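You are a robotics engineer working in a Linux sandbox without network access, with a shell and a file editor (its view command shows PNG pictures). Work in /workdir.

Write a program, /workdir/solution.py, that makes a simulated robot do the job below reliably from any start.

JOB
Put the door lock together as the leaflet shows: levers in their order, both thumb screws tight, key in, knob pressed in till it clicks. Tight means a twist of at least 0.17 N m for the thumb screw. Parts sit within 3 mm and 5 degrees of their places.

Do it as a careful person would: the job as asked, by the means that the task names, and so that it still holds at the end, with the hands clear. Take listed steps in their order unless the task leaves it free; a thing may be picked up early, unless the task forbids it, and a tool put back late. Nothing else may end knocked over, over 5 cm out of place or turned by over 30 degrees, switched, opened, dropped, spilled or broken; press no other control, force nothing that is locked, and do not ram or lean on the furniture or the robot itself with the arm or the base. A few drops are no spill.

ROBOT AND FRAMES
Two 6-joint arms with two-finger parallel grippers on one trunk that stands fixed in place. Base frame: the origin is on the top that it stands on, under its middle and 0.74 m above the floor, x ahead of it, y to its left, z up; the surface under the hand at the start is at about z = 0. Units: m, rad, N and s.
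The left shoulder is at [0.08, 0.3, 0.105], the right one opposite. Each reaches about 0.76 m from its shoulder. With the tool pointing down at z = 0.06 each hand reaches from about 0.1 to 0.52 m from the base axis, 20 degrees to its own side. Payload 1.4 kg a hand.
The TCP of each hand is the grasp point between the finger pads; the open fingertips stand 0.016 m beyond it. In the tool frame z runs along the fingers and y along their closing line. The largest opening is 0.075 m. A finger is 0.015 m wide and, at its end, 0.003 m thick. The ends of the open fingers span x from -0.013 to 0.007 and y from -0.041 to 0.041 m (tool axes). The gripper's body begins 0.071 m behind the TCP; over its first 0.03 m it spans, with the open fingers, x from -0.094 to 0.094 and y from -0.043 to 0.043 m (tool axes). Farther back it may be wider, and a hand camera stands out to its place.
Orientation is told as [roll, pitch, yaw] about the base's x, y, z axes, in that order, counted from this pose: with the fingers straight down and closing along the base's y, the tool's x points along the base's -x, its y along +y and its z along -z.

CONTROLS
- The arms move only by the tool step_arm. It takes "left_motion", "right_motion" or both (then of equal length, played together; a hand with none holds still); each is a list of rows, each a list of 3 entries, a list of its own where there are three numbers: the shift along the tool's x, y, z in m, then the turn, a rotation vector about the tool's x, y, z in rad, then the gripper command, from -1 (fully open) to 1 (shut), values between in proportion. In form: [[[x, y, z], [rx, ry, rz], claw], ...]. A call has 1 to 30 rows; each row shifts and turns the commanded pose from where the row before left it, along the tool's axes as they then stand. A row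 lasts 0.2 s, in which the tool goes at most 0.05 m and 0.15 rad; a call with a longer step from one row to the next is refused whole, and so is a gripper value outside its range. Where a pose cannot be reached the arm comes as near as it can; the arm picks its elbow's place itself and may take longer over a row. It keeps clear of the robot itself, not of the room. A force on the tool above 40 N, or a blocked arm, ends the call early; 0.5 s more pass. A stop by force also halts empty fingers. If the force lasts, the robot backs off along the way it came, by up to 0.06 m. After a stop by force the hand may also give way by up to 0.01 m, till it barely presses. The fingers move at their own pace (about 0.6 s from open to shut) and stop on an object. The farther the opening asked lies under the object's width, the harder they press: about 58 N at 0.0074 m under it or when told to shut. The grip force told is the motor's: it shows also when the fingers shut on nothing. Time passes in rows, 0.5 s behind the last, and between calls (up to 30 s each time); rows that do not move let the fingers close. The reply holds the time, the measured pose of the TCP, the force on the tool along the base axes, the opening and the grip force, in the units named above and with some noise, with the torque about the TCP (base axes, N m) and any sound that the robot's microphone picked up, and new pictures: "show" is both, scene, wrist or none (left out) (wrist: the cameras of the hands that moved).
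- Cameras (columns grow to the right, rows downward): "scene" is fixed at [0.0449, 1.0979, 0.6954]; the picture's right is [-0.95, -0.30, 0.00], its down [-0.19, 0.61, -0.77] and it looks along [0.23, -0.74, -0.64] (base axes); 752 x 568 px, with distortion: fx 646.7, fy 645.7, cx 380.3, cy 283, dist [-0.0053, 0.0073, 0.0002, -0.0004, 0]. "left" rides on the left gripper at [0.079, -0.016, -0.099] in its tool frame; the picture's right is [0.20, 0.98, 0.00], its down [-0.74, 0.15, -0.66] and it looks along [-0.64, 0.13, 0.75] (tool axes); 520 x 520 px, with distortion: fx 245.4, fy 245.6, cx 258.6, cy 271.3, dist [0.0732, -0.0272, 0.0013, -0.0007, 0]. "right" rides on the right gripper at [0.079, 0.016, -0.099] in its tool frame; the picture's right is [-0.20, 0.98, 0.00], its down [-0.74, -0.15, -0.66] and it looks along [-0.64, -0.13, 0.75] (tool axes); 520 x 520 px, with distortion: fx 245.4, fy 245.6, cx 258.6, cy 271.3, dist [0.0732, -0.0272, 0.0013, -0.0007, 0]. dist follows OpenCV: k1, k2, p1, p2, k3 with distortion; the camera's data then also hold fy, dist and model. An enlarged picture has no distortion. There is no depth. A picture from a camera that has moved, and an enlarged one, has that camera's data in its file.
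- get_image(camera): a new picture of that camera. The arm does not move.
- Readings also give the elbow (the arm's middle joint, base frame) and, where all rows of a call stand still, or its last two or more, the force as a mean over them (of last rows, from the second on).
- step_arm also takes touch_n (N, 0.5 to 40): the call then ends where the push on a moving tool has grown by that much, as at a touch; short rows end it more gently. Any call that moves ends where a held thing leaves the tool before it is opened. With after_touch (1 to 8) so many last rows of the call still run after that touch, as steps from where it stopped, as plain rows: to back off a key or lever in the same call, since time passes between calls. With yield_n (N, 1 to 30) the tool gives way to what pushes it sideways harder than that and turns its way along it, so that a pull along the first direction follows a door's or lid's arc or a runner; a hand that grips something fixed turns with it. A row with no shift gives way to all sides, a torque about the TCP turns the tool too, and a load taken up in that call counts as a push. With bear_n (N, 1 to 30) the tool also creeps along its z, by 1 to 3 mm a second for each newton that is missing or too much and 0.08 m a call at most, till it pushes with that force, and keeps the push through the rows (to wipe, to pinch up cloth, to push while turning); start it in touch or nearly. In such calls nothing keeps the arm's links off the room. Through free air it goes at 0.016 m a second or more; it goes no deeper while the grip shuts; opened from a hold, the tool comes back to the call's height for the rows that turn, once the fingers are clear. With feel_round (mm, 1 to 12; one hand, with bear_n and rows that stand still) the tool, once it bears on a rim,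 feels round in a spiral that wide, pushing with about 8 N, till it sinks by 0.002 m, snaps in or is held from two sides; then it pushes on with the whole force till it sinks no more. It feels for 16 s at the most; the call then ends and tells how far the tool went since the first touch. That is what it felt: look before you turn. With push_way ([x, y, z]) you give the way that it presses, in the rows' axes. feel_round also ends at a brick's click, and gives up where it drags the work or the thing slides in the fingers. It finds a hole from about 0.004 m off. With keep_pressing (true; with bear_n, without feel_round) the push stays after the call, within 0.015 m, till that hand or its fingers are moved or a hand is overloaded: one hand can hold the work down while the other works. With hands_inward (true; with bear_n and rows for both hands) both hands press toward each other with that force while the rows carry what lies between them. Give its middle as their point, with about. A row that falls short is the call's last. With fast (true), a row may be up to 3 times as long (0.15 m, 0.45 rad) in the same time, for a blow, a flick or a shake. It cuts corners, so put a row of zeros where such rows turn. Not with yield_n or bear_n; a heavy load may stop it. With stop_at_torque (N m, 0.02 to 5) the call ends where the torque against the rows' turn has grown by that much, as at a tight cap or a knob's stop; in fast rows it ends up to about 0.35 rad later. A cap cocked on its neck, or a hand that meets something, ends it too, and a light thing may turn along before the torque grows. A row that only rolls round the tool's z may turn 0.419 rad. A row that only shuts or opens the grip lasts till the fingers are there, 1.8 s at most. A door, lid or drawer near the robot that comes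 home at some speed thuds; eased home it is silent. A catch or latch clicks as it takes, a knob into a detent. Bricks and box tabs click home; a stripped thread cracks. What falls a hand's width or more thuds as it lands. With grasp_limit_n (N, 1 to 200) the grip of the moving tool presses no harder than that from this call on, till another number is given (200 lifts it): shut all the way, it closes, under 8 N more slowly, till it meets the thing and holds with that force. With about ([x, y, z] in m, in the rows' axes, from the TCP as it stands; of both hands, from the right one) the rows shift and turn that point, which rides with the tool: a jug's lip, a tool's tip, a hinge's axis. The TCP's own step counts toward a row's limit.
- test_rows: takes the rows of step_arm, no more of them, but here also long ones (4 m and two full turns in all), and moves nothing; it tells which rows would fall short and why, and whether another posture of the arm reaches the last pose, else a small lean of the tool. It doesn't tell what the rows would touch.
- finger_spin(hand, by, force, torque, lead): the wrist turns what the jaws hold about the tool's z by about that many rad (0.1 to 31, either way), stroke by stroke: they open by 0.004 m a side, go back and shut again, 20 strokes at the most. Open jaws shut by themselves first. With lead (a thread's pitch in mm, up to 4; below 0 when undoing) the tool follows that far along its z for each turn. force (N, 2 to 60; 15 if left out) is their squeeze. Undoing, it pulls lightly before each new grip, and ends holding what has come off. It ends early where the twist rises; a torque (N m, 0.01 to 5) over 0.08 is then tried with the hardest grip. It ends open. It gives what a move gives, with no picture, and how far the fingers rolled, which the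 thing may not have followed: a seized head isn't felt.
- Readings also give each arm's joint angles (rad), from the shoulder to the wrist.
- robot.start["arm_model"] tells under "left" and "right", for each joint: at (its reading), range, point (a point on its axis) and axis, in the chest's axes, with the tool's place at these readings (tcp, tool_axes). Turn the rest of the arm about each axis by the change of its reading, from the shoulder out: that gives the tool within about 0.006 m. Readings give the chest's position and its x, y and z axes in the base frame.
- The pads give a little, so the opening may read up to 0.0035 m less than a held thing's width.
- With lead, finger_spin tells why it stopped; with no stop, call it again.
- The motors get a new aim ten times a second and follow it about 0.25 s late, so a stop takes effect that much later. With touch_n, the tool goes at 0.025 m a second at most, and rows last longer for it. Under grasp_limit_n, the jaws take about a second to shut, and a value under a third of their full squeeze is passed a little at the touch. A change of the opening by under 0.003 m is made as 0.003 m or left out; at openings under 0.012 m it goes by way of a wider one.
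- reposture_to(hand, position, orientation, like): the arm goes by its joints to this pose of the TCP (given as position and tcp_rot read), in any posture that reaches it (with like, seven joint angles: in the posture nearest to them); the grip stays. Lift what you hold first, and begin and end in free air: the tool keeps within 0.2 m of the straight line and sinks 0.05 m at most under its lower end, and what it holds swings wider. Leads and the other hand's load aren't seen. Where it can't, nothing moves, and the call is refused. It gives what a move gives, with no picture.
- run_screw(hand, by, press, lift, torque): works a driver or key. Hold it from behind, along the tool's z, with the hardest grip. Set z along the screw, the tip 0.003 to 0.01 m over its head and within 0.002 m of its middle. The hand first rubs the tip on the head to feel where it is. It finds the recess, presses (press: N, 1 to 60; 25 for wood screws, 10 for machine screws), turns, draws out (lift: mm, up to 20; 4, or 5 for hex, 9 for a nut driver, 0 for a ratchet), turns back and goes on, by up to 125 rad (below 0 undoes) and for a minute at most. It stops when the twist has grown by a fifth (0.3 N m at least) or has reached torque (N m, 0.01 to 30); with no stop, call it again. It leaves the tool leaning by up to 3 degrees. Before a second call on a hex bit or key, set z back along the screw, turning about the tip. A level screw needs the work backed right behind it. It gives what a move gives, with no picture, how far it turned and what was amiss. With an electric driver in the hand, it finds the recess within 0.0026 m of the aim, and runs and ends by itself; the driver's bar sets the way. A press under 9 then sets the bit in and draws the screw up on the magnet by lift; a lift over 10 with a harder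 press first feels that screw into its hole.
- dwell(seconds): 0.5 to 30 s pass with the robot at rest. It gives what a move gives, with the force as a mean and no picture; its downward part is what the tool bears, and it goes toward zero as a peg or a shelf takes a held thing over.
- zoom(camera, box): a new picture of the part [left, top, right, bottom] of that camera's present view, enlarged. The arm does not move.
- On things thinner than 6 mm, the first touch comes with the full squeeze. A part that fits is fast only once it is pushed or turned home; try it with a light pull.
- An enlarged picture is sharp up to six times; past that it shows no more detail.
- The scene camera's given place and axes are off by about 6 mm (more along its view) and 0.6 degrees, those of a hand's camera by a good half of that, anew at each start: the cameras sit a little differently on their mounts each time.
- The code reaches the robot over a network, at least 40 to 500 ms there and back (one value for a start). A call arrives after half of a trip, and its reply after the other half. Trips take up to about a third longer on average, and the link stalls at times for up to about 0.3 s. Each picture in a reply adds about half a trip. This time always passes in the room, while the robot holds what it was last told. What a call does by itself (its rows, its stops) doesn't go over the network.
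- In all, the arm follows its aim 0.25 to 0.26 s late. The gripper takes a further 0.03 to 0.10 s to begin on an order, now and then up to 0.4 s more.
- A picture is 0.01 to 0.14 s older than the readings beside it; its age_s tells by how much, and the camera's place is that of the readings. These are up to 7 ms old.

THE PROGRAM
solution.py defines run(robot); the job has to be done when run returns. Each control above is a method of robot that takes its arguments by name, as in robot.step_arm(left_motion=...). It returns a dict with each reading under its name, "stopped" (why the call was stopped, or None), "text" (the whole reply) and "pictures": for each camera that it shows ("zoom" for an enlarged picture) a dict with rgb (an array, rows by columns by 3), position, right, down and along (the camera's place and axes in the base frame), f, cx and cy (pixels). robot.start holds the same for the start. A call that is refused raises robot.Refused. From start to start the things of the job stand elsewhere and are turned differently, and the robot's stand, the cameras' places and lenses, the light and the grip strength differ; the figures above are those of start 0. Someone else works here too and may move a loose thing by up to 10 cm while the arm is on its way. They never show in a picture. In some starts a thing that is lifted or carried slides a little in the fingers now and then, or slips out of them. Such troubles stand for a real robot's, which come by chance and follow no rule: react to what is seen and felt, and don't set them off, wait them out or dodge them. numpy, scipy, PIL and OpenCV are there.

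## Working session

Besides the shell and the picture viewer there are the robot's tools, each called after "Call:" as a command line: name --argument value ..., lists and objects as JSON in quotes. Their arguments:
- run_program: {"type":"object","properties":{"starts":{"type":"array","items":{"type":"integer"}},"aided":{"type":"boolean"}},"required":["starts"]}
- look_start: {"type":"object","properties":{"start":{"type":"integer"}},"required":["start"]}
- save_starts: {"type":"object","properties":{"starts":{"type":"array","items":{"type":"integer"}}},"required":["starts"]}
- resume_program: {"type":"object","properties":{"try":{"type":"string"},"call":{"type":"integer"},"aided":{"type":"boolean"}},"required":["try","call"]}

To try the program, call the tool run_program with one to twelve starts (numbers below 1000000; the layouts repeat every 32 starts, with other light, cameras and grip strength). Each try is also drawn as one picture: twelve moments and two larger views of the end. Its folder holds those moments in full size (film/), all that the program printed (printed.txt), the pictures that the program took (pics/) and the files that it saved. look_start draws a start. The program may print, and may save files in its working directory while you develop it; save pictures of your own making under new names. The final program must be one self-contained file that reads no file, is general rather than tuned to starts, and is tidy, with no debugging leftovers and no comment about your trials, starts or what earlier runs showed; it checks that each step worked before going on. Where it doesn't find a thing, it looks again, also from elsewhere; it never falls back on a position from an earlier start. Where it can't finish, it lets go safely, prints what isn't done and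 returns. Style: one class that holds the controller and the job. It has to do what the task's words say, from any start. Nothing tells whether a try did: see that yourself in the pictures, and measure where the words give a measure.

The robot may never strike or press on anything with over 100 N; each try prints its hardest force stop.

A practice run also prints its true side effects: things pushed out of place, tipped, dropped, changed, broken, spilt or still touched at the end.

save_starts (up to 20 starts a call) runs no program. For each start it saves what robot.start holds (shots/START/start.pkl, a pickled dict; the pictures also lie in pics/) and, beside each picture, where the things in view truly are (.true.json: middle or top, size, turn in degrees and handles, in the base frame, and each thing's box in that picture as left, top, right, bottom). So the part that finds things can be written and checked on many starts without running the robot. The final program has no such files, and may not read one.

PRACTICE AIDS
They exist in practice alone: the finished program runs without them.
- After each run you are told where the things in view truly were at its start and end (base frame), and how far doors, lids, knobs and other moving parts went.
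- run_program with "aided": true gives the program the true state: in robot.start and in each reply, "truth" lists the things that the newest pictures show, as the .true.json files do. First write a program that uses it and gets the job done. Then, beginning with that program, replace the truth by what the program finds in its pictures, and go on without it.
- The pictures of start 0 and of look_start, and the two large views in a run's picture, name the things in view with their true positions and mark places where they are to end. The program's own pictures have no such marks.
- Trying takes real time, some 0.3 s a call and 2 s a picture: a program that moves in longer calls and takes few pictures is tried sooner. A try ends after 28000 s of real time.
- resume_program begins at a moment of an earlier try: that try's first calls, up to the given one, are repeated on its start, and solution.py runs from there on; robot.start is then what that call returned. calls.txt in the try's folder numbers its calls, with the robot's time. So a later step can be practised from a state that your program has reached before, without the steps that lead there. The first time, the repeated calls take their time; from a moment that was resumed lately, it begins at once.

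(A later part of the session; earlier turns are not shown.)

```bash
cd /workdir && cat src/p5*.py; sed -n 250,262p src/p6_work.py
```

```text
    # ------------------------------------------------------------ looking

    def look(self, point, radius):
        """An enlarged picture of the hand camera round a point."""
        seen = carry(inv(self.tool() @ self.lens()), point)
        lens = self.robot.start['pictures']['left']
        size, slope = np.array(lens['rgb'].shape[1::-1]), seen[:2] / max(seen[2], 0.02)
        bend = 1 + min(slope @ slope, 1.5) * lens['dist'][0]
        half = np.clip(lens['f'] * radius / max(seen[2], 0.02), size.min() / 12, size.min() / 2)
        centre = np.clip((lens['cx'], lens['cy']) + lens['f'] * slope * bend, half, size - half)
        box = np.round(np.r_[centre - half, centre + half]).astype(int).tolist()
        view = make_view(self.robot.zoom(camera='left', box=box)['pictures']['zoom'])
        self.q = view.q = self.solve(view.pose @ inv(self.mount), self.q, self.chain, margin=-0.1)[0]
        view.pose = self.tool() @ self.lens()
        return view

    def overlook(self, point):
        """An enlarged picture of the scene camera round a point on the lock, its pose corrected by the lock; or None."""
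        whole, first = make_view(self.robot.start['pictures']['scene']), self.scene is None
        whole.pose = self.stand @ whole.pose if first else self.scene
        half = np.array(whole.rgb.shape[1::-1]) / (8 if first else 12)
        box = np.round(np.tile(project(whole, point)[0], 2) + np.r_[-half, half]).astype(int).tolist()
        view = make_view(self.robot.zoom(camera='scene', box=box)['pictures']['zoom'])
        view.pose, view.tool = whole.pose @ inv(pose_of(self.robot.start['pictures']['scene'])) @ view.pose, self.tool()
        marks = joined(self.fixed + self.lock()[1:] if first else self.lock(), self.case.middle, 0.2)
        fit = track(view, marks, np.eye(4), *((12, 2) if first else (1, 0.2)), self.apart_from(view, marks))
        if fit.score < 0.35:
            return None
        self.scene, view.pose = inv(fit.pose) @ whole.pose, inv(fit.pose) @ view.pose
        return self.overlook(point) if first else view

    def hand_in(self, view):
        """The fingers and the gripper's body as things (shape, pose) in a view."""
        tool = view.pose @ inv(self.lens()) if view.tool is None else view.tool
        fingers = [(finger, tool @ pose(side * self.gap / 2 * Y)) for finger, side in zip(self.fingers, (1, -1))]
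        return fingers + [(self.body, tool)]

    def in_the_way(self, view, *skip):
        """What may hide a part in a view. Flat battens are left out."""
        hand = self.hand_in(view)
        things = [thing for thing in self.known(*skip) if thing[0].core is not None or not 0 < thing[0].high[2] < 8 * MM]
        if self.held and self.held.name not in skip:
            things.append((self.held.shape, hand[-1][1] @ self.held.grip))
        return hand + things

    def apart_from(self, view, marks):
        """What may hide some marks in a view."""
        return [thing for thing in self.in_the_way(view) if not any(thing is mark for mark in marks.members)]

    def lock(self):
        """The case and, once it is on, the cover."""
        return self.fixed[:1] + [self.things[name] for name in self.seated if name == 'cover']

    def see_fingers(self):
        """Learn from the open fingers how the camera truly sits on the hand."""
        view = self.look(self.tool()[:3, 3], 0.06)
        view.pose = self.mount
        both = joined([(finger, pose(side * self.gap / 2 * Y)) for finger, side in zip(self.fingers, (1, -1))], 0 * Z, 0.1)
        starts = pose(3 * MM * np.vstack([0 * X, np.eye(3), -np.eye(3)]))
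        fit = max((refine(view, both, start, spread(4, 0.3), (), (6, 4, 2, 1, 0.7), np.eye(4)) for start in starts),
                  key=lambda fit: fit.score)
        if fit.score > 0.45:
            doubt = np.linalg.inv(spread(0.4, 0.3))
            shift = np.eye(6)
            shift[:3, 3:] = np.cross(np.eye(3), self.mount[:3, 3]).T
            self.flaws[5] = twist_to(self.mount, inv(fit.pose) @ self.mount, self.mount[:3, 3])
            self.mount_seen = self.flaws[5].copy(), np.linalg.inv(shift @ doubt @ shift.T)
        return fit.score > 0.45

    def anchor(self, view, shift=2.5, angle=1):
        """Correct the view's pose and the arm's model by the case and the board, where enough of them is in sight."""
        pivot = ground(view, np.array(view.rgb.shape[1::-1]) / 2)
        marks = joined(self.fixed + self.lock()[1:], pivot, 0.2)
        others = self.apart_from(view, marks)
        fit = track(view, marks, np.eye(4), shift, angle, others)
        if fit.score < 0.4 or fit.count < 300:
            return False
        fit = refine(view, marks, fit.pose, spread(20, 5), others, (1, 0.7))
        seen = inv(fit.pose) @ view.pose
        rates = self.jacobian(*self.arm(view.q)[1:], pivot)
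        doubt = 6 * np.linalg.inv(fit.info) + 0.0008 ** 2 * rates @ rates.T + np.linalg.inv(spread(0.15, 0.04))
        self.sightings.append((view.q, self.way, seen, pivot, np.linalg.inv(np.linalg.cholesky(doubt))))
        self.local = np.eye(4)
        self.calibrate()
        view.pose = self.tool() @ self.lens()
        fit = refine(view, marks, view.pose @ inv(seen), spread(0.7, 0.2), self.apart_from(view, marks), (1, 0.7), np.eye(4))
        self.local = inv(fit.pose)
        view.pose = self.local @ view.pose
        return True

    def vantages(self, point, reach, slopes, skip=(), aim=(27, 0)):
        """Joint angles, clear of everything, from which the camera sees a point so far up and aside; their slopes."""
        ways = [(h, s, r) for s in slopes for h in range(0, 360, 30 if s else 360) for r in range(0, 360, 30)]
        frames = Rotation.from_euler('ZXZ', np.array(ways) + (0, 180, 0), degrees=True).as_matrix()
        cameras = pose(point - reach * frames[:, :, 2], frames @ turn(-np.array([*aim, 0]) * DEG))
        q, reached = self.solve(cameras @ inv(self.lens()), margin=0.08)
        things = [thing for thing in self.known(*skip) + self.bounds if thing[0].high[2] > 0]
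        aside = norm((np.linspace(point, cameras[:, :3, 3], 9)[:5] - carry(self.stand, self.points[0]))[..., :2])
        reached &= aside.min(0) >= np.minimum(0.085, aside[0])  # the shoulder hides nothing
        reached &= [ok and in_sight(point[None] + 8 * MM * Z, eye, things)[0] for ok, eye in zip(reached, cameras[:, :3, 3])]
        reached &= self.elbow_room(q) > 0.025
        if reached.any():
            reached[reached] = self.clearance(q[reached], max(self.gap, self.opening), most=0.02) > 0.015
        return q[reached], np.array(ways)[reached, 1]

    def view_of(self, point, reach, radius, slope=28, unlike=(), skip=()):
        """Move to where the camera sees a point at about this slope, from another side than before, and look."""
        best = np.inf, None
        for stretch, aim, extra in ((1, (27, 0), 0), (0.8, (27, 0), 0.7), (1.25, (27, 0), 0.7),
                                    (1, (20, 28), 1.5), (1, (20, -28), 1.5), (0.62, (27, 0), 2.5),
                                    (1.5, (27, 0), 2.5), (1.3, (15, 30), 2.5), (1.3, (15, -30), 2.5)):
            if best[0] <= extra + 1.5:
                break
            q, slopes = self.vantages(point, reach * stretch, (0, 15, 28, 40, 52), skip, aim)
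            if len(q):
                cost = 0.6 * norm((q - self.q) * (1, 1, 1, 1, 1, 0.4)) + ((slopes - slope) / 18) ** 2 + extra
                ways = unit((self.arm(q)[0] @ self.lens())[:, :3, 3] - point)
                for before in unlike:
                    cost += 4 * np.exp(-(norm(ways - unit(before.pose[:3, 3] - point)) / 0.5) ** 2)
                best = min(best, (cost.min(), q[cost.argmin()]), key=lambda each: each[0])
        return self.look(point, radius) if best[1] is not None and self.travel(best[1]) else None

    # ------------------------------------------------------------ finding the lock and its parts

    def case_in(self, view):
        """The pose of the case in a view, tried from the darkest places on; or None."""
        rows, columns = np.mgrid[40:view.rgb.shape[0]:55, 40:view.rgb.shape[1]:55].reshape(2, -1)
        hand, spots = self.hand_in(view), ground(view, np.c_[columns, rows], 0.015)
        dark = cv2.blur(view.rgb.max(2), (41, 41))[rows, columns] + 255.0 * ~in_sight(spots, view.pose[:3, 3], hand)
        for _ in range(6):
            spot = spots[dark.argmin()]
            dark[norm(spots - spot) < 0.07] += 255
            guesses = lying_about(self.case, [np.eye(3)], 1, spot * (1, 1, 0))[0][::2]
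            fits = [refine(view, self.case, place, spread(20, 4), hand, (8, 6, 4, 3, 2, 1), most=800)
                    for _, place in slide(view, self.case, guesses, 0.07, hand, shrink=6, level=True)[:5]]
            fit = max(fits, key=lambda each: each.score)
            if fit.score > 0.47 and fit.share > 0.8 and fit.count > 150:
                return fit.pose
        return None

    def find_lock(self):
        """Find the case, take it for the frame of reference and learn the arm's flaws from several sights of it."""
        for out, heading, reach in ((0.3, -10, 0.3), (0.3, -10, 0.36), (0.3, -40, 0.3),
                                    (0.3, 20, 0.3), (0.4, -10, 0.3), (0.3, 50, 0.3)):
            view = self.view_of(self.points[0] * (1, 1, 0) + out * turn(Z * heading * DEG)[:, 0], reach, 0.2, 0)
            place = view and self.case_in(view)
            if place is not None:
                break
        else:
            raise Stuck('the lock case was not found')
        level = pose(place[:3, 3] * (1, 1, 0), turn(Z * np.arctan2(place[1, 0], place[0, 0])))
        self.stand = inv(level) @ self.stand
        self.fixed = [(shape, np.eye(4)) for shape in [self.case] + board_shapes()]
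        self.foot = self.stand @ pose(self.points[0] * (1, 1, 0))
        self.bounds = [(block(-42, 42, -42, 42, 0, 140), self.foot),  # the shoulder
                       (block(-38, 38, -102, 102, 0, 22), self.foot),  # its plate
                       (block(-490, 55, -10, 200, -5, 300), LEAFLET)]  # wherever the leaflet may stand
        fingers, view.pose = self.see_fingers(), inv(place) @ view.pose
        self.anchor(view)
        for reach, slopes in ((0.25, (0, 20)), (0.38, (50,)), (0.36, (35, 50)),
                              (0.25, (20, 35)), (0.42, (50,)), (0.3, (20, 35, 50))):
            q = self.vantages(self.case.middle, reach, slopes)[0]
            if len(q):
                apart = [norm((q - before) * (2, 1, 1, 1, 1, 0.5)) for before in [self.q] + [each[0] for each in self.sightings]]
                self.travel(q[np.min(apart, 0).argmax()])
                fingers = fingers or self.see_fingers()
                self.anchor(self.look(self.case.middle, 0.13), 8, 2.5)
        if len(self.sightings) < 3:
            raise Stuck('the lock case could not be seen well')

    def leaflet_in(self, view):
        """The pose of the leaflet's corner in a view, or None. Of like fits the outermost counts, not a printed line."""
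        sheet, others = block(-420, 0, 0, 0.3, 0, 297), self.hand_in(view) + self.fixed
        starts = [slide(view, sheet, [pose(x * X) @ LEAFLET], 0.012, others, level=True)[0][1]
                  for x in np.arange(-0.06, 0.06, 0.012)]
        fits = [refine(view, sheet, start, spread((9, 9, 0.5), (1, 0.3, 1.5)), others) for start in starts]
        least = max(0.62, 0.85 * max(fit.score for fit in fits))
        return max((fit.pose for fit in fits if fit.score > least and fit.info[0, 0] > 4e6),
                   key=lambda place: place[0, 3], default=None)

    def find_leaflet(self):
        """Narrow down the room that is left to the leaflet."""
        views = []
        for _ in range(3):
            view = self.view_of(LEAFLET[:3, 3] * (1, 1, 0) - 0.03 * Y, 0.32, 0.2, 10, views)
            if view:
                views.append(view)
                self.anchor(view, 4, 1)
                place = self.leaflet_in(view)
                if place is not None:
                    self.bounds[-1] = block(-440, 10, -5, 200, -5, 300), place
                    return

    def remainder(self, view, *skip):
        """A view with all blanked out that the hand and the known things account for; of the shut lock, only the edges."""
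        eye, size = view.pose[:3, 3], view.rgb.shape[:2]
        scale = px_per_mm(view, ground(view, np.array(size[::-1]) / 2))
        grid = ground(view, np.mgrid[1:size[0]:4, 1:size[1]:4][::-1].reshape(2, -1).T, 0.002)
        shut = self.seated[:self.seated.index('cover') + 1] if 'cover' in self.seated else []
        marks = self.fixed + [self.things[name] for name in shut]
        solid = [thing for thing in self.in_the_way(view, *skip) if not any(thing is mark for mark in marks)]
        free = in_sight(grid, eye, solid + self.bounds) & (unit(eye - grid)[:, 2] > 0.4)
        free &= (norm(grid - self.foot[:3, 3]) < REACH) | (grid[:, 0] < -0.35)
        free &= (np.abs(carry(inv(self.stand), grid)[:, :2] - FIELD.mean(0)) < np.ptp(FIELD, axis=0) / 2).all(1)
        mask = cv2.resize(free.reshape(len(range(1, size[0], 4)), -1).astype(np.uint8), size[::-1])
        edges = outline(joined(marks, 0 * Z, 1), np.eye(4), eye, solid)[0]
        return altered(blanked(view, cv2.erode(mask, disc(3 * scale + 5)), edges, 1.6 * scale + 2), scale=scale)

    @staticmethod
    def cluster_at(view, spot):
        """The points of the cluster of sharp edges at a spot in a remainder, or None. Mere lines do not count."""
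        strong, blobs = sharp(view), []
        labels = ndimage.label(cv2.dilate(strong, disc(7 * view.scale)))[0] * strong
        for label in np.flatnonzero(np.bincount(labels.ravel())[1:] > 50 * view.scale) + 1:
            tensors = view.tensor[labels == label]
            xx, xy, yy = (tensors / (tensors[:, :1] + tensors[:, 2:])).mean(0)
            points = ground(view, np.argwhere(labels == label)[:, ::-1], spot[2])
            if np.hypot(xx - yy, 2 * xy) < 0.9 and norm(points - spot).min() < 0.035:
                blobs.append(points[norm(points - spot) < 0.16])
        return min(blobs, key=lambda points: (norm(points - spot).min() + 0.012) / len(points) ** 0.5, default=None)

    def judge(self, view, name, place, prior, widths):
        """Fit a part to a view (widths in mm); its merit tells how well the edges of both account for each other."""
        shape = self.parts[name].shape
        scale = px_per_mm(view, carry(place, shape.middle))
        fit = refine(view, shape, place, prior, view.others, np.maximum(scale * np.array(widths), 0.7))
        fit.merit = fit.bulk = 0.0
        if fit.count and len(view.sharp):
            skin = carry(fit.pose, shape.skin[::1 + len(shape.skin) // 400])
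            near = cKDTree(project(view, skin)[0]).query(view.sharp)[0] < 7 * scale
            met = cKDTree(project(view, fit.points)[0]).query(view.sharp)[0] < scale + 2
            shown = min(fit.share, fit.count * 0.8 * MM / shape.size)
            fit.merit, fit.bulk = fit.score * (shown * (met & near).sum() / (near.sum() + 3)) ** 0.5, met.sum() / scale
        return fit

    def triangulate(self, views, name, place):
        """Fit a part to each of some views in turn, each fit being what the next one expects."""
        part, fits = self.parts[name], []
        prior, shape = spread((8, 8, 5), 9, part.sway), part.shape
        rounds = [(2.5, 1.3, 0.6)] + [(3, 1.6, 0.8, 0.4, 0.25)] * (len(views) - 1) + [(1.3, 0.6, 0.25)]
        for view, widths in zip([*views, views[0]], rounds):
            fits.append(self.judge(view, name, place, prior, widths))
            place, prior = fits[-1].pose, loosened(fits[-1].info, spread(0.7, 0.3, part.sway))
        top = carry(place, 0.8 * shape.high * Z)
        at_home = any(norm(top - carry(home, 0.8 * shape.high * Z)) < 0.008 for home in part.homes)
        if at_home:  # its rest holds its foot, and hides much of it
            foot = part.homes[0][:3, 3]
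            place = pose(foot, turn(np.cross(place[:3, 2], unit(top - foot))) @ place[:3, :3])
        room = self.room(carry(place, shape.skin) + 3 * MM * Z, self.missing() + [name])
        afloat, sunk, merits = max(room.min() - 5.5 * MM, 0), np.mean(room <= 0), np.array([fit.merit for fit in fits[1:]])
        merit = (merits.mean() + merits.min()) / 2 * np.exp(-afloat / 0.012) * (1 - sunk) * (1 + 0.35 * at_home)
        hues = [hue_at(view, shape, place, view.others) for view in views] if part.hue and merit > 0.2 else []
        merit *= max((0.7 + 0.3 * np.exp(-((hue - part.hue) / 14) ** 2) for hue in hues if hue is not None), default=1)
        return NS(name=name, pose=place, merit=merit, worth=merit * sum(fit.bulk for fit in fits[1:]) ** 0.2)

    def identify(self, views, spot):
        """Fits of the loose parts to what some views show round a spot, the best first."""
        screws = sorted((name for name in self.parts if 'screw' in name), key=lambda name: self.merits.get(name, 0))
        names = [name for name in self.parts if self.merits.get(name, 0) < 1 and name != screws[1]]
        plain, found = [self.remainder(view, *self.missing()) for view in views], []
        shown = {name: [coiled(view, spot) for view in plain] if name == 'spring' else plain for name in names}
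        for view in {id(view): view for each in shown.values() for view in each}.values():
            view.others, view.sharp = self.in_the_way(view, *self.missing()), np.argwhere(sharp(view))[::5, ::-1]
        for k, view in enumerate(plain):
            points = self.cluster_at(view, spot)
            if points is None:
                continue
            middle, span = (points.min(0) + points.max(0)) / 2, norm(np.ptp(points, axis=0))
            spots = [np.r_[middle[:2], level] for level in self.levels(middle)]
            for name in names:
                part, turns = self.parts[name], shown[name][k:] + shown[name][:k]
                many = 10 if part.shape.size < 0.05 and name != 'spring' else 2
                reach, shrink = min(abs(span - 0.9 * part.shape.size) / 2 + 0.014, 0.07), int(np.clip(2.6 * view.scale, 3, 8))
                starts = [place for at in spots if span > 0.4 * part.shape.size
                          for guesses in lying_about(part.shape, part.rests, part.fold, at)
                          for _, place in slide(turns[0], part.shape, guesses, reach, turns[0].others, shrink, level=True)[:many]]
                starts += [home for home in part.homes if norm(home[:2, 3] - spot[:2]) < 0.07]
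                prior = spread((10, 10, 4), 9, part.sway)
                found += [(self.judge(turns[0], name, start, prior, (3.5, 2, 1, 0.5)), name, turns) for start in starts]
        found.sort(key=lambda each: -each[0].merit * each[0].bulk ** 0.2)
        fits = sorted((self.triangulate(turns, name, fit.pose) for fit, name, turns in found[:14]), key=lambda fit: -fit.worth)
        return self.polish(fits, shown) if fits else fits

    def polish(self, fits, shown):
        """Try the best fits turned about and jostled, as long as they leave room for doubt."""
        for trial, about in enumerate([2 * Z, Z, -Z, 2 * X, 2 * Y] + [0 * Z] * 24):
            if not 0.08 < fits[0].merit < 0.5 + 0.1 * (trial < 11):
                break
            best = fits[min(trial % 3 // 2 * (trial > 4), len(fits) - 1)]
            part, turns = self.parts[best.name], shown[best.name][::(-1) ** trial]
            jolts = self.chance.normal(size=(6, 6)) * np.minimum((0, 0, 0.004, 0.2, 0.2, 0.003 / part.shape.size), part.sway)
            place = nudged(best.pose, np.r_[0 * Z, best.pose[:3, :3] @ about * np.pi / 2], carry(best.pose, part.shape.middle))
            guesses = nudged(place, jolts * (not about.any()), carry(place, part.shape.middle))
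            start = slide(turns[0], part.shape, guesses, 0.01, turns[0].others, 4, level=True)[0][1]
            fits = sorted(fits + [self.triangulate(turns, best.name, start)], key=lambda fit: -fit.worth)
        return fits

    def levels(self, spot):
        """The heights of the surfaces round a spot."""
        heights, around = np.arange(46, -13, -1) * MM, spot * (1, 1, 0) + 0.008 * np.array([X, Y, -X, -Y])
        tops = heights[(self.room(around[:, None] + np.outer(heights - MM / 2, Z), self.missing()) <= 0).argmax(1)]
        return np.unique(np.r_[tops, min(tops.min(), 0)])

    def busy_spots(self, views):
        """Points on the table, and how densely edges of more than one direction that nothing accounts for lie round each."""
        grid = np.mgrid[FIELD[0, 0]:FIELD[1, 0]:0.005, FIELD[0, 1]:FIELD[1, 1]:0.005, 0.02:0.021]
        spots = carry(self.stand, grid.reshape(3, -1).T)
        total, count = np.zeros(len(spots)), 0.5
        for view in views:
            rest, pixels = self.remainder(view), project(view, spots)[0]
            edges = rest.tensor * (sharp(rest) / (rest.tensor[..., 0] + rest.tensor[..., 2] + 1))[..., None].astype(np.float32)
            xx, xy, yy = cv2.GaussianBlur(edges, (0, 0), 9 * rest.scale).transpose(2, 0, 1) * rest.scale
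            seen = in_picture(rest, pixels)
            x, y = np.round(pixels[seen]).astype(int).T
            total[seen] += (xx + yy - np.hypot(xx - yy, 2 * xy))[y, x]
            count = count + seen
        return spots, total / count

    def missing(self):
        """The parts whose place is not surely known."""
        return [name for name, part in self.parts.items() if self.merits.get(name, 0) < part.sure]

    def examine(self, spot):
        """Look at a spot from two sides and note the parts that lie there."""
        views, radius = [], 0.125
        for _ in range(2):
            view = self.view_of(spot, 0.24, 0.15, unlike=views)
            if view is None:
                continue
            self.anchor(view)
            if not views:
                points = self.cluster_at(self.remainder(view, *self.missing()), spot)
                if points is None:
                    continue
                spot, radius = (points.min(0) + points.max(0)) / 2, np.clip(norm(np.ptp(points, axis=0)) / 2 + 0.035, 0.06, 0.125)
            views.append(self.look(spot, radius))
        while views and self.missing():
            fits = self.identify(views, spot)
            if not fits or not self.believe(fits[0]):
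                return
            if distance(self.parts[fits[0].name].shape, carry(inv(fits[0].pose), spot[None]), 0.02)[0] < 0.02:
                return

    def believe(self, fit):
        """Note a fit if it is better than what is known of that part and of that place. Tells whether it was."""
        part = self.parts[fit.name]
        middle = carry(fit.pose, part.shape.middle)
        rivals = [name for name, (shape, place) in self.things.items()
                  if name == fit.name or norm(carry(place, shape.middle) - middle) < 0.008]
        if fit.merit <= max([part.clear] + [self.merits[name] for name in rivals]):
            return False
        for name in rivals:
            self.forget(name)
        self.note(fit.name, fit.pose, fit.merit)
        return True

    def search(self, centres, tries):
        """Look down on these places, then closely at the busiest spots, till no part is missing or so many were in vain."""
        views = []
        for centre in centres:
            view = self.view_of(np.array([*centre[:2], 0]), 0.32, 0.2, 0)
            if view:
                self.anchor(view, 4, 1)
                views.append(view)
        spots, heat = self.busy_spots(views)
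        for home in [home for name in self.missing() for home in self.parts[name].homes[:1]]:
            heat[norm((spots - home[:3, 3])[:, :2]).argmin()] += 0.15
        while self.missing() and tries and heat.max() > 0.01:
            spot, before = spots[heat.argmax()], dict(self.merits)
            self.examine(spot)
            tries -= self.merits == before
            heat[norm(spots - spot) < 0.03] = 0
            for shape, place in (self.things[name] for name in self.merits if self.merits[name] != before.get(name)):
                heat *= distance(shape, carry(inv(place), spots), 0.04) ** 3 / 0.04 ** 3
        return not self.missing()

    def find_parts(self, near=None):
        """Find the parts that are missing: near a place if one is given, then all over the table."""
        around = [] if near is None else [near + 0.1 * turn(Z * a * DEG)[:, 0] for a in (45, 135, 225, 315)]
        if not (around and (self.search([near], 2) or self.search(around, 4))):
            for xs, ys in (((0.22, 0.01, -0.2, -0.41), (-0.14, 0.1)), ((-0.45, -0.3, -0.1, 0.12, 0.3), (0.2, -0.02, -0.2))):
                self.search([(x, y) for i, x in enumerate(xs) for y in ys[::(-1) ** i]], 9)
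                if len(self.things) == len(self.parts):
                    break
        self.merits, self.floor = {name: max(merit, self.parts[name].sure) for name, merit in self.merits.items()}, TABLE

    def note(self, name, place, merit=1.0):
        self.things[name], self.merits[name] = (self.parts[name].shape, place), merit

    def forget(self, name):
        self.things.pop(name, None)
        self.merits.pop(name, None)
        far, entered = self.overlook(carry(place, 0.01 * Z)), (place - part.seat)[2, 3] < part.sill + MM
        rolls = (0, -10, 10, -20, 20) if held.name == 'knob' and not entered else (0,)
        for views in ([far, near], [near])[far is None:]:
            found = self.locate(held.name, views, place @ spun(np.outer(rolls, Z) * DEG))
            if found is not None:
                others = self.in_the_way(views[0], held.name)
                fit = refine(views[0], held.shape, found, spread(0.3, (0.3, 0.3, 8)), others, (2, 1, 0.7))
                if fit.score > part.clear:  # too little of an entered spindle shows to tell its turn anew
                    held.grip = inv(self.tool()) @ fit.pose @ spun(entered * turn_of(inv(fit.pose) @ place) * Z)
                    return

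    def see_lock(self, view):
        """Correct the arm's model for the present posture by the lock alone, or by the board where the cover hides it."""
```

```bash
cd /workdir && cat tools/mk.py && ls dev runs | tail -120 | tr '\n' ' ' && ls runs/044_start149*
```

```text
import glob,sys
src=''.join(open(f).read() for f in sorted(glob.glob('/workdir/src/p*.py')))
open('/workdir/dev/lock.py','w').write(src)
if len(sys.argv)>1:
    open('/workdir/solution.py','w').write(src if sys.argv[1]=='final' else "import sys; sys.path.insert(0,'/workdir/dev')\nfrom %s import run\n"%sys.argv[1])
dev: __pycache__ basic.py cfg.json ck.py d.py dbg.py exp.py exp2.py exp_survey.py fake.py final_v1.py fit2.py fitgeo.py harness.py lock.py lock_before_tidy.py replay.py shapes.py vis.py x1.py x2.py  runs: 002_start1 004_start1 005_start14 005_start2 005_start22 005_start9 006_start0 007_start14 007_start22 008_start22 009_start27 010_start25 011_start2 011_start9 012_start2 012_start5 013_start2 014_start0 014_start1 015_start10 015_start13 015_start17 015_start20 015_start3 015_start30 015_start4 015_start6 016_start32 016_start33 016_start36 016_start42 016_start45 016_start49 016_start62 017_start4 018_start4 019_start7 020_start7 021_start7 022_start7 023_start7 024_start7 025_start7 026_start7 027_start7 028_start7 029_start7 030_start7 031_start7 032_start10 032_start4 033_start10 033_start13 034_start17 034_start20 035_start81 035_start94 036_start65 036_start69 037_start96 037_start98 038_start106 038_start109 039_start102 039_start104 039_start107 039_start99 040_start135 040_start137 040_start140 040_start142 041_start143 041_start144 041_start146 041_start147 041_start149 041_start150 042_start146 042_start149 043_start146 043_start149 044_start149 045_start0 calls.txt
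ck_key.pkl
ck_refound.pkl
film
film.png
id
log.txt
ov
pics
printed.txt
solution.py
```

```bash
cd /workdir && cat src/p4*.py
```

```text
# ---------------------------------------------------------------- the robot at work

JOINTS = [0, 1, 3, 4, 5, 6]
MID = np.array([0, 0.4, 1.5, 1.2, 1.57, 0])
SHOULDER, WRIST = np.array([(0, 1, 0, 0, 0, 0), (0, 0, 0, 1, 1, 1)])
DRAG = np.array([5, 14, 14, 10, 12, 12]) * 1e-3  # how far a moving joint trails its command
SHAKE = np.array([7, 18, 18, -13, 15, 14]) * 1e-3  # a change of command that just frees a resting joint
STIFFNESS = np.array([80, 80, 80, 10, 10, 10])  # N m a radian
STRETCHED = 0.35  # below this angle of the elbow the arm is all but straight, and follows steps of the tool poorly
ASLANT = 25 * DEG  # a round part held at more than this lean needs a second view
WIDE = 0.075
TIGHT = 0.21  # the twist (N m) from which a screw counts as tight, with room for the reading's noise
FIELD = np.array([(0.07, -0.1), (0.65, 0.84)])  # the part of the table that is searched
REACH = 0.59  # how far from its shoulder the left arm searches, except past the board's left end
# About the room that the robot keeps between its hand and itself: centres in the tool's frame, and radii.
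BALLS = np.array([(0, 45, 5, 19), (0, -45, 5, 19), (-74, 42, -85, 56), (-74, -42, -85, 56),
                  (-22, 42, -75, 56), (-22, -42, -75, 56), (77, -16, -99, 30), (-44, 0, -170, 40)]) * MM
# Likely size of the arm's flaws. Per joint: offset, gain, give under weight, play; then the stand's and camera's pose.
FLAWS = np.array([[40, 30, 30, 40, 30, 50], [3, 8, 8, 10, 4, 3], [1, 20, 20, 150, 150, 10], [3, 1, 1, 1, 1.5, 1.5],
                  [30, 30, 10, 15, 25, 50], [3.5, 3.5, 3.5, 5, 5, 5]]) * 1e-3


class Stuck(Exception):
    """The job cannot go on."""


class Locksmith:
    """Controls the left arm and does the job with it. Poses are 4 x 4 matrices in the lock's frame, q are joint angles."""

    def __init__(self, robot):
        self.robot, self.chance = robot, np.random.default_rng(0)
        start = robot.start
        model = start['arm_model']['left']
        chest = pose(start['chest position'], np.array(start['chest axes']).T)
        self.rest, self.limits = np.array(model['at'])[JOINTS], np.array(model['range'])[JOINTS]
        self.limits[2, 0] = STRETCHED
        self.axes = unit(np.array(model['axis'])[JOINTS]) @ chest[:3, :3].T
        self.points = carry(chest, np.array(model['point'])[JOINTS])
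        self.flange = chest @ pose(model['tcp'], squared_up(np.array(model['tool_axes']).T))
        self.screws = np.zeros((6, 4, 4))
        self.screws[:, :3, :3] = np.cross(np.eye(3), self.axes[:, None])
        self.screws[:, :3, 3] = np.cross(self.points, self.axes)
        self.stand, self.local, self.flaws, self.sightings = pose((0, 0, TABLE)), np.eye(4), np.zeros((6, 6)), []
        self.way, self.bias, self.opening, self.held, self.blind = np.zeros(6), np.zeros(6), WIDE, None, 0
        self.clicked = self.astray = False
        self.read(start)
        self.command = self.home = self.q
        self.mount = inv(self.chain(self.q)[0]) @ pose_of(start['pictures']['left'])
        self.mount_seen, self.scene, self.foot = (np.zeros(6), np.zeros((6, 6))), None, None
        self.fingers = [finger_shape(side) for side in (1, -1)]
        self.body = block(-95, 10, -45, 45, -101, -68)
        self.case = build(case_solids(), pitch=1.8)
        self.parts, self.things, self.merits, self.fixed, self.seated = lock_parts(), {}, {}, [], []
        self.bounds, self.floor = [], 0.09  # the hand keeps high up till it is known what lies on the table

    # ------------------------------------------------------------ the arm's model

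    def chain(self, q):
        """The tool's pose and the joints' axes and points, as the arm itself reckons them."""
        link, axes, points = np.eye(4), [], []
        for i, screw in enumerate(self.screws):
            angle = (q[..., i] - self.rest[i])[..., None, None]
            link = link @ (np.eye(4) + np.sin(angle) * screw + (1 - np.cos(angle)) * (screw @ screw))
            axes.append(link[..., :3, :3] @ self.axes[i])
            points.append(carry(link, self.points[i]))
        return link @ self.flange, np.stack(axes, -2), np.stack(points, -2)

    def arm(self, q, way=0, flaws=None):
        """The same as they truly lie in the lock's frame, by the flaws known so far."""
        offset, gain, give, play, stand, _ = np.moveaxis(self.flaws if flaws is None else flaws, -2, 0)
        tool, axes, points = self.chain(q)
        lever = np.sum(np.cross(points - carry(tool, (-0.04, 0, -0.09))[..., None, :], Z) * axes, -1)
        tool, axes, points = self.chain(q + offset + gain * (q - MID) + give * lever + play * way)
        stand = self.local @ self.stand @ pose(stand[..., :3], turn(stand[..., 3:]))
        return stand @ tool, axes @ np.swapaxes(stand[..., :3, :3], -1, -2), carry(stand, points)

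    def tool(self):
        """The tool's true pose."""
        return self.arm(self.q, self.way)[0]

    def lens(self, flaws=None):
        """The camera's true pose on the hand."""
        mount = (self.flaws if flaws is None else flaws)[..., 5, :]
        return nudged(self.mount, mount, self.mount[:3, 3])

    @staticmethod
    def jacobian(axes, points, at):
        """How each joint shifts and turns a point on the hand."""
        return np.swapaxes(np.concatenate([np.cross(axes, at[..., None, :] - points), axes], -1), -1, -2)

    def solve(self, goals, seed=None, model=None, firm=1.0, margin=0.03):
        """Joint angles for tool poses and whether they reach them; with `firm` < 1 the tool's lean may give way."""
        model = model or self.arm
        if seed is None:
            _, axes, points = model(MID)
            out = carry(goals, (-0.044, 0, -0.165)) - points[0]
            heading = np.arctan2(np.sum(out * axes[1], -1), out @ np.cross(axes[1], Z))
            side = (turn(heading[..., None] * Z) @ axes[1])[..., None, :] @ goals[..., :3, :3]
            seed = MID + heading[..., None] * np.eye(6)[0] * np.sign(axes[0, 2])
            seed[..., 5] = np.arctan2(side[..., 0, 0], side[..., 0, 1]) * -np.sign(axes[5, 2])
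        low, high = self.limits[:, 0] + margin, self.limits[:, 1] - margin
        q, weight = np.clip(seed + np.zeros(goals.shape[:-2] + (6,)), low, high), np.repeat([1, 0.2 * firm], 3)
        for _ in range(16):
            tool, axes, points = model(q)
            miss = np.concatenate([(goals - tool)[..., :3, 3], turn_of(goals @ inv(tool))], -1) * weight
            if np.abs(miss).max() < 1e-6:
                break
            rates = self.jacobian(axes, points, tool[..., :3, 3]) * weight[:, None]
            for _ in range(2):
                back = np.swapaxes(rates, -1, -2)
                step = np.linalg.solve(back @ rates + 1e-5 * np.eye(6), back @ miss[..., None])[..., 0]
                rates = rates * ~((q <= low) & (step < 0) | (q >= high) & (step > 0))[..., None, :]
            q = np.clip(q + step / np.maximum(np.abs(step).max(-1, keepdims=True) / 0.4, 1), low, high)
        return q, norm(miss) < 0.3 * MM

    def calibrate(self):
        """Fit the arm's flaws to all sightings of the lock and of the fingers."""
        q, way, seen, pivot, weight = (np.array(v) for v in zip(*self.sightings[:12], *self.sightings[12:][-60:]))
        for _ in range(3):
            trials = self.flaws + np.vstack([np.zeros(36), 1e-5 * np.eye(36)]).reshape(37, 1, 6, 6)
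            miss = twist_to(self.arm(q, way, trials)[0] @ self.lens(trials), seen, pivot)
            miss = (weight @ miss[..., None])[..., 0]
            miss = (miss / np.sqrt(1 + np.sum(miss[0] ** 2, -1, keepdims=True) / 30)).reshape(37, -1)
            rates, prior = (miss[0] - miss[1:]) / 1e-5, np.diag(FLAWS.ravel() ** -2.0)
            pull = -prior @ self.flaws.ravel()
            prior[30:, 30:] += self.mount_seen[1]
            pull[30:] += self.mount_seen[1] @ (self.mount_seen[0] - self.flaws[5])
            self.flaws = self.flaws + np.linalg.solve(rates @ rates.T + prior, rates @ miss[0] + pull).reshape(6, 6)

    # ------------------------------------------------------------ moving

    def read(self, reply):
        """Take in the readings of a reply, and any click that it tells of."""
        self.reply, self.q = reply, np.array(reply['left_joint angles'])[JOINTS]
        self.gap = reply['left_finger_gap']
        self.clicked |= any(sound in reply.get('text', '').partition('heard')[2] for sound in ('click', 'snap'))

    def rows(self, line):
        """The steps of the tool between joint angles."""
        tools = self.chain(np.array(line))[0]
        steps = inv(tools[:-1]) @ tools[1:]
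        return [[step[:3, 3].tolist(), spin.tolist(), 1 - 2 * self.opening / WIDE] for step, spin in zip(steps, turn_of(steps))]

    def play(self, commands, **limits):
        """Send joint commands, one a row. Tells whether all were carried out."""
        line = [self.command]
        for command in np.clip(commands, self.limits[:, 0] + 0.002, self.limits[:, 1] - 0.002):
            line += list(np.linspace(line[-1], command, int(self.stride(line[-1], command) / 0.045) + 2)[1:])
        for first in range(0, len(line) - 1, 30):
            self.read(self.robot.step_arm(left_motion=self.rows(line[first:first + 31]), **limits))
            self.command = line[first:first + 31][-1]
            if self.reply['stopped'] or 'out of reach' in self.reply['text']:
                self.command, self.astray = self.q + self.bias, True
                return False
        return True

    def stride(self, a, b):
        """The length of a step between joint angles: the tool's shift, or its turn at 0.32 m a radian."""
        step = inv(self.chain(a)[0]) @ self.chain(b)[0]
        return np.maximum(norm(step[..., :3, 3]), 0.32 * norm(turn_of(step)))

    def resync(self):
        """After the robot has changed its own command, give it a known one. This needs free air."""
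        command = np.clip(self.q + self.bias, self.limits[:, 0] + 0.01, self.limits[:, 1] - 0.01)
        tool = self.chain(command)[0]
        angles = Rotation.from_matrix(tool[:3, :3] * (-1, 1, -1)).as_euler('xyz')
        try:
            self.read(self.robot.reposture_to(hand='left', position=tool[:3, 3].tolist(), orientation=angles.tolist(),
                                              like=np.insert(command, 2, 0).tolist()))
            self.command, self.astray = command, False
        except self.robot.Refused:
            pass

    def glide(self, path, pace, free=True, **limits):
        """Follow joint angles at so many m a row, leading each joint by its drag. In free air, learn its sag."""
        path = np.vstack([self.q, path])
        rows = np.r_[0, np.cumsum(self.stride(path[:-1], path[1:]) / pace + 1e-9)]
        times = np.linspace(0, rows[-1], int(np.ceil(rows[-1])) + 1)
        line = np.stack([np.interp(times, rows, column) for column in path.T], 1)
        lead = np.tanh(np.diff(line, axis=0) / 0.002)
        lead = np.vstack([lead[:1], (lead[1:] + lead[:-1]) / 2, lead[-1:]])
        done = self.play(line + self.bias + DRAG * lead, **limits)
        self.way = np.where(np.abs(lead[-1]) > 0.5, np.sign(lead[-1]), self.way)
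        if done and free:
            self.learn(path[-1], 0.35 * (np.abs(lead[-1]) > 0.9))
        return done

    def learn(self, aim, gain):
        """Take up a share of each joint's miss, and most of what friction cannot account for."""
        miss = aim - self.q
        beyond = np.sign(miss) * np.maximum(np.abs(miss) - np.where(gain, 0.007, 1.5 * DRAG), 0)
        self.bias = self.bias + gain * miss + beyond * (1 - gain)

    def shake(self, aim, joints=1, free=True, size=2.3, press=0.0):
        """Bring joints to rest at their aims by a dying quiver, which takes the friction out. Else the shoulder only presses."""
        sizes = np.linspace(size, 1, 8) * (-1) ** np.arange(8)
        still = np.where(SHOULDER, self.q + self.bias + press, self.command)
        self.play(np.where(joints, aim + self.bias, still) + np.outer(np.r_[sizes, 0], SHAKE * joints))
        self.way = self.way * (1 - joints)
        if free:
            self.learn(np.where(joints, aim, self.q), (0.4 + 0.3 * WRIST) * joints)

    def dip(self, angle, free=False):
        """Turn the shoulder alone, which raises or lowers the hand along a true arc. Tells whether nothing held it back."""
        start, way = self.q, np.sign(angle - self.q[1])
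        lead = self.bias[1] + way * DRAG[1]
        end = self.q[1] + lead
        while (angle - self.q[1]) * way > 0.003:
            ahead = (end - lead - self.q[1]) * way
            if ahead > 0.02 or self.reply['stopped']:
                return False
            end += way * np.clip((angle - self.q[1]) * way, 0.006, 0.1 if free else max(0.026 - ahead, 0.006))
            command = np.where(SHOULDER, end, self.command)
            self.play(np.linspace(self.command, command, int(norm(command - self.command) / 0.012) + 2)[1:])
            top, now, meant = self.chain(np.array([start, self.q, np.where(SHOULDER, self.q, start)]))[0][:, 2, 3]
            if top - now < 0.6 * (top - meant) - MM and not free:
                return False  # a leaning wrist gives way instead
        return True

    def line_to(self, goal, count=6):
        """Joint angles along the straight way of the tool to a pose."""
        here = self.tool()
        way = twist_to(here, goal, here[:3, 3])
        return self.solve(nudged(here, np.outer(np.arange(1, count + 1) / count, way), here[:3, 3]), self.q, margin=0.01)[0]

    def set_fingers(self, opening, **limits):
        self.opening = float(np.clip(opening, 0, WIDE))
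        self.play([self.command] * 3, **limits)

    # ------------------------------------------------------------ keeping clear

    def known(self, *skip):
        """All things (shape, pose) that are known to lie on the table."""
        return self.fixed + [thing for name, thing in self.things.items() if name not in skip]

    def room(self, points, skip=(), most=0.03, floor=TABLE):
        """How far points lie from the table and the known things, up to a limit."""
        flat = points.reshape(-1, 3)
        out, low, high = np.minimum(flat[:, 2] - floor, most), flat.min(0), flat.max(0)
        for shape, place in self.known(*skip) + self.bounds:
            middle = carry(place, shape.middle)
            if norm(np.maximum(np.maximum(low - middle, middle - high), 0)) < shape.size / 2 + most:
                out = np.minimum(out, distance(shape, carry(inv(place), flat), most))
        return out.reshape(points.shape[:-1])

    def clearance(self, q, opening, skip=(), most=0.012, load=None):
        """The least room round the hand, the wrist and a load (points in the tool's frame) at joint angles."""
        tool, axes, points = self.arm(q)
        hand = hand_points(round(opening, 3))
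        wrist = np.stack([points[..., 3, :], points[..., 4, :] + 0.03 * axes[..., 4, :], points[..., 5, :]], -2)
        fine, out = hand[:, 3] < 6 * MM, self.room(wrist, skip, 0.045 + most, self.floor).min(-1) - 0.045
        for some in (hand[fine], hand[~fine]):
            room = self.room(carry(tool, some[:, :3]), skip, most + some[:, 3].max(), self.floor)
            out = np.minimum(out, (room - some[:, 3]).min(-1))
        if load is not None:
            out = np.minimum(out, self.room(carry(tool, load), skip, most).min(-1))
        return np.minimum(out, most)

    def elbow_room(self, q):
        """About how far the hand keeps from the shoulder, the upper arm and the robot's pole."""
        tool, _, points = self.chain(q)
        balls, foot, out = carry(tool, BALLS[:, :3]), self.points[0] * (1, 1, 0), np.inf
        for a, b, radius in ((foot, foot + 0.08 * Z, 0.06), (points[..., 1:2, :], points[..., 2:3, :], 0.03),
                             (0 * X, 0.4 * Z - 0.2 * X, 0.05)):
            share = np.clip(np.sum((balls - a) * (b - a), -1) / norm(b - a) ** 2, 0, 1)[..., None]
            out = np.minimum(out, (norm(balls - a - share * (b - a)) - BALLS[:, 3]).min(-1) - radius)
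        return out

    def allowed(self, path):
        """Whether the robot would follow these joint angles; it is asked only where the hand comes near its body."""
        if self.elbow_room(path).min() > 0.025:
            return True
        line = np.vstack([self.command, path[::-1][::1 + len(path) // 30][::-1] + self.bias])
        return 'fall short' not in self.robot.test_rows(left_motion=self.rows(line))['text']

    def ways_to(self, goal):
        """Paths to joint angles, from the straight one to ever higher and wider ones."""
        ends = np.array([self.q, goal])
        tools, _, points = self.arm(ends)
        out = (tools[:, :3, 3] - points[:, 0]) * (1, 1, 0)
        easier = unit(out) * (np.clip(norm(out), 0.27, np.maximum(norm(out) - 0.06, 0.3)) - norm(out))[:, None]
        for height in (-1, 0.05, 0.07, 0.09, 0.115, 0.14, 0.17, 0.21):
            for drawn in (0 * easier, easier)[:1 + (height > 0.06)]:
                rise = np.maximum(height - tools[:, 2, 3], 0)[:, None] * Z
                midway = 0.5 * rise + drawn * (norm(out) < 0.27)[:, None] / 4
                via = self.solve(pose([midway, rise + drawn]) @ tools, ends, firm=0.2)[0]
                marks = np.array([ends[0], via[0, 0], via[1, 0], via[1, 1], via[0, 1], ends[1]])
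                counts = (self.stride(marks[:-1], marks[1:]) / 0.012).astype(int) + 2
                yield np.vstack([marks[:1]] + [np.linspace(a, b, n)[1:] for a, b, n in zip(marks, marks[1:], counts)])

    def travel(self, goal):
        """Go to joint angles by the lowest way that keeps clear of everything, also of things that may have been moved."""
        if np.abs(self.bias).max() > (0.15 if self.held else 0.03):  # more than sag: the reckoning of the command has drifted
            self.bias, self.astray = np.zeros(6) + (self.held.sag if self.held else 0), True
        if self.astray:
            self.resync()
        self.local, best = np.eye(4), None
        load = carry(self.held.grip, thinned(self.held.shape.skin, 5 * MM)) if self.held else None
        for path in self.ways_to(goal):
            room = self.clearance(path, max(self.gap, self.opening), most=0.025, load=load)
            gone = np.r_[0, np.cumsum(self.stride(path[:-1], path[1:]))]
            left, lowest = gone[-1] - gone, carry(self.arm(path)[0], TIP * Z[None] if load is None else load)[..., 2].min(1)
            spare = min((room - np.minimum(np.minimum(room[0] + 0.15 * gone, room[-1] + 0.15 * left) - MM, 0.014)).min(),
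                        (lowest - np.minimum(np.minimum(lowest[0] + 0.3 * gone, lowest[-1] + 0.3 * left) - 0.01, 0.04)).min())
            if (best is None or spare > best[0]) and spare > -0.03 and self.allowed(path[1:]):
                best = spare, path, np.minimum(0.004 + 1.3 * room, 0.012 + 0.6 * np.minimum(gone, left))
                if spare >= 0:
                    break
        return best is not None and self.glide(best[1][1:], np.clip(best[2][1:], 0.005, 0.028 if self.held else 0.038))
```

```bash
cd /workdir && cat dev/exp.py; echo ------; cat runs/044_start149/solution.py; echo -----; cat dev/x2.py | head -70; echo; tail -40 runs/044_start149/log.txt | cut -c1-200; sed -n 190,206p src/p2_parts.py
```

```text
from harness import *
def run(robot):
    cfg=json.load(open('/workdir/dev/cfg.json')); cfg=cfg.get(os.getcwd().split('start')[-1],cfg); s=Dev.make(robot,cfg.get('ck'))
    try:
        if 'parts' not in cfg: s.work()
        else:
            if not cfg.get('ck'): s.find_lock(); s.find_leaflet(); s.find_parts()
            for name in cfg['parts']:
                if name in s.parts: s.fit_part(name)
                else: exec(name)
    except Exception: print(traceback.format_exc()[-500:]); s.log(traceback.format_exc())
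    print(len(s.seated),s.robot.n,round(time.time()-s.t0))
------
import sys; sys.path.insert(0,'/workdir/dev')
from exp import run
-----
from lock import *
def tr(s,name='door knob',tag=''):
    r=s.robot.get_image(camera='left'); cv2.imwrite('x_%04d.jpg'%s.robot.n,r['pictures']['left']['rgb'][...,::-1])
    s.log('TRUE',tag,s.robot.n,'gap %.1f'%(s.gap*1e3),[(t['centre'],t.get('yaw'),t.get('tilt')) for t in r.get('truth',[]) if t['name']==name])
def grasp(s,force):
    plan=s.plan('knob'); sf,lift=s.set_fingers,s.lift
    def set_fingers(o,**k):
        if o==0: tr(s,tag='before'); k['grasp_limit_n']=force
        sf(o,**k); tr(s,tag='fingers')
    def lf(r):
        for k in range(3): s.shift(pose(r/3)@s.tool(),.003); tr(s,tag='lift')
    s.set_fingers,s.lift=set_fingers,lf
    s.take(plan); del s.set_fingers,s.lift
    for k in range(3): s.lift(.012*Z); tr(s,tag='up')
    s.robot.dwell(seconds=15); s.play([s.command]); tr(s,tag='dwell')

  anchor 543 True [ 0.1 -0.4 -0.7]
  id 544 [('copper lever', 0.26), ('blue lever', 0.15), ('brass lever', 0.12)]
examine [212.5 -88.3] -> [] 29s
   [545] step 14  z130.1 F[-0.4 -1.1  2.7] T0.04 gap40.3 g0  
  anchor 546 True [0.5 1.1 0.7]
   [548] step 12  z155.5 F[ 4.1 -0.8  1.7] T0.07 gap40.3 g0  
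  anchor 549 True [-0.3 -0.5  0.4]
  id 550 [('second screw', 0.07), ('follower', 0.04)]
examine [-137.6  -49.2] -> [] 26s
examine [-42.6 -33.9] -> [] 3s
   [551] step 27  z146.2 F[-6.4 -3.7 -2.7] T-0.10 gap40.3 g0  
  anchor 552 False [-0.  0. -0.]
   [554] step 21  z155.9 F[-6.6 -5.9 -4. ] T0.13 gap40.3 g0  
  anchor 555 True [-2.1 -0.1  1.3]
  id 556 [('dead bolt', 0.08), ('copper lever', 0.07), ('brass lever', 0.07)]
examine [-357.8   65.3] -> [] 34s
   [557] step 16  z117.7 F[ 6.4 -0.9  1. ] T-0.05 gap40.3 g0  
  anchor 558 True [0.1 1.  0.2]
   [560] step 12  z156.2 F[ 3.8 -3.1  3. ] T-0.07 gap40.3 g0  
  anchor 561 True [-0.9 -0.9 -0.6]
  id 562 [('second screw', 0.1), ('spring', 0.04)]
examine [137.5 -63.5] -> [] 22s
examine [-72.6 -44. ] -> [] 2s
FOUND; missing ['key']
== checkpoint refound call 562 t 1280 real 1081 {'step': 665, 'zoom': 98, 'test': 13}
Traceback (most recent call last):
  File "/workdir/dev/exp.py", line 10, in run
    else: exec(name)
          ~~~~^^^^^^
  File "<string>", line 1, in <module>
  File "/workdir/dev/harness.py", line 110, in upset
    s.shift(t,.002,False); s.shake(s.solve(t,s.q)[0],WRIST,False); s.let_go(.02); s.seated.remove('key'); s.log('UPSET',axis,angle,s.sits('key',0,1)); s.fit_part('key')
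                                                                                                                                                       ~~~~~~~~~~^^^^^^^
  File "/workdir/dev/harness.py", line 65, in fit_part
    def fit_part(s,name): super().fit_part(name); s.keep(name)
                          ~~~~~~~~~~~~~~~~^^^^^^
  File "/workdir/dev/lock.py", line 1896, in fit_part
    raise Stuck(f'the {name} was not found')
lock.Stuck: the key was not found


    grips = [(pose(np.r_[SPINDLE, 0] * MM) @ g, w, c) for a in range(-45, 46, 15)
             for g, w, c in pinch((0, 0, 9), turn(Z * (37.6 + a) * DEG) @ Y, 29.6, 4, (a / 40) ** 2)]
    parts['cover'] = make_part(cover_solids(), (0, 0, 27), 3, [(0, 0)], grips)

    grips = pinch((0, 0, 18), Y, 22.7, 4)
    for name, at in zip(('first screw', 'second screw'), PILLARS):
        parts[name] = make_part(screw_solids(), (*at, 18.8), 9, flat + [(0, 90), (0, 70), (0, 52)], grips, np.inf,
                                hue=38, clear=0.27, proud=4.7)

    grips = pinch((0, 0, 62), Y, 4.8, 8) + pinch((0, 0, 62), X, 26.1, 1.5, 1)
    key = parts['key'] = make_part(key_solids(), (KEYHOLE[0] - 0.5, KEYHOLE[1], 4), 26, sides, grips, clear=0.25)
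    key.homes = [pose((0.056, -0.125, 0), tipped(roll, pitch)) for roll in (-2, 2) for pitch in (-4, 2)]  # in its rest

    grips = pinch((0, 0, 67), Y, 46, 9, 0, half[:9]) + pinch((0, 0, 22), Y, 9, 4, 4)
    parts['knob'] = make_part(knob_solids(), (*SPINDLE, 6), 26, [(0, 73), (0, 88), (0, 0)], grips, 4, proud=4)
    return parts
```

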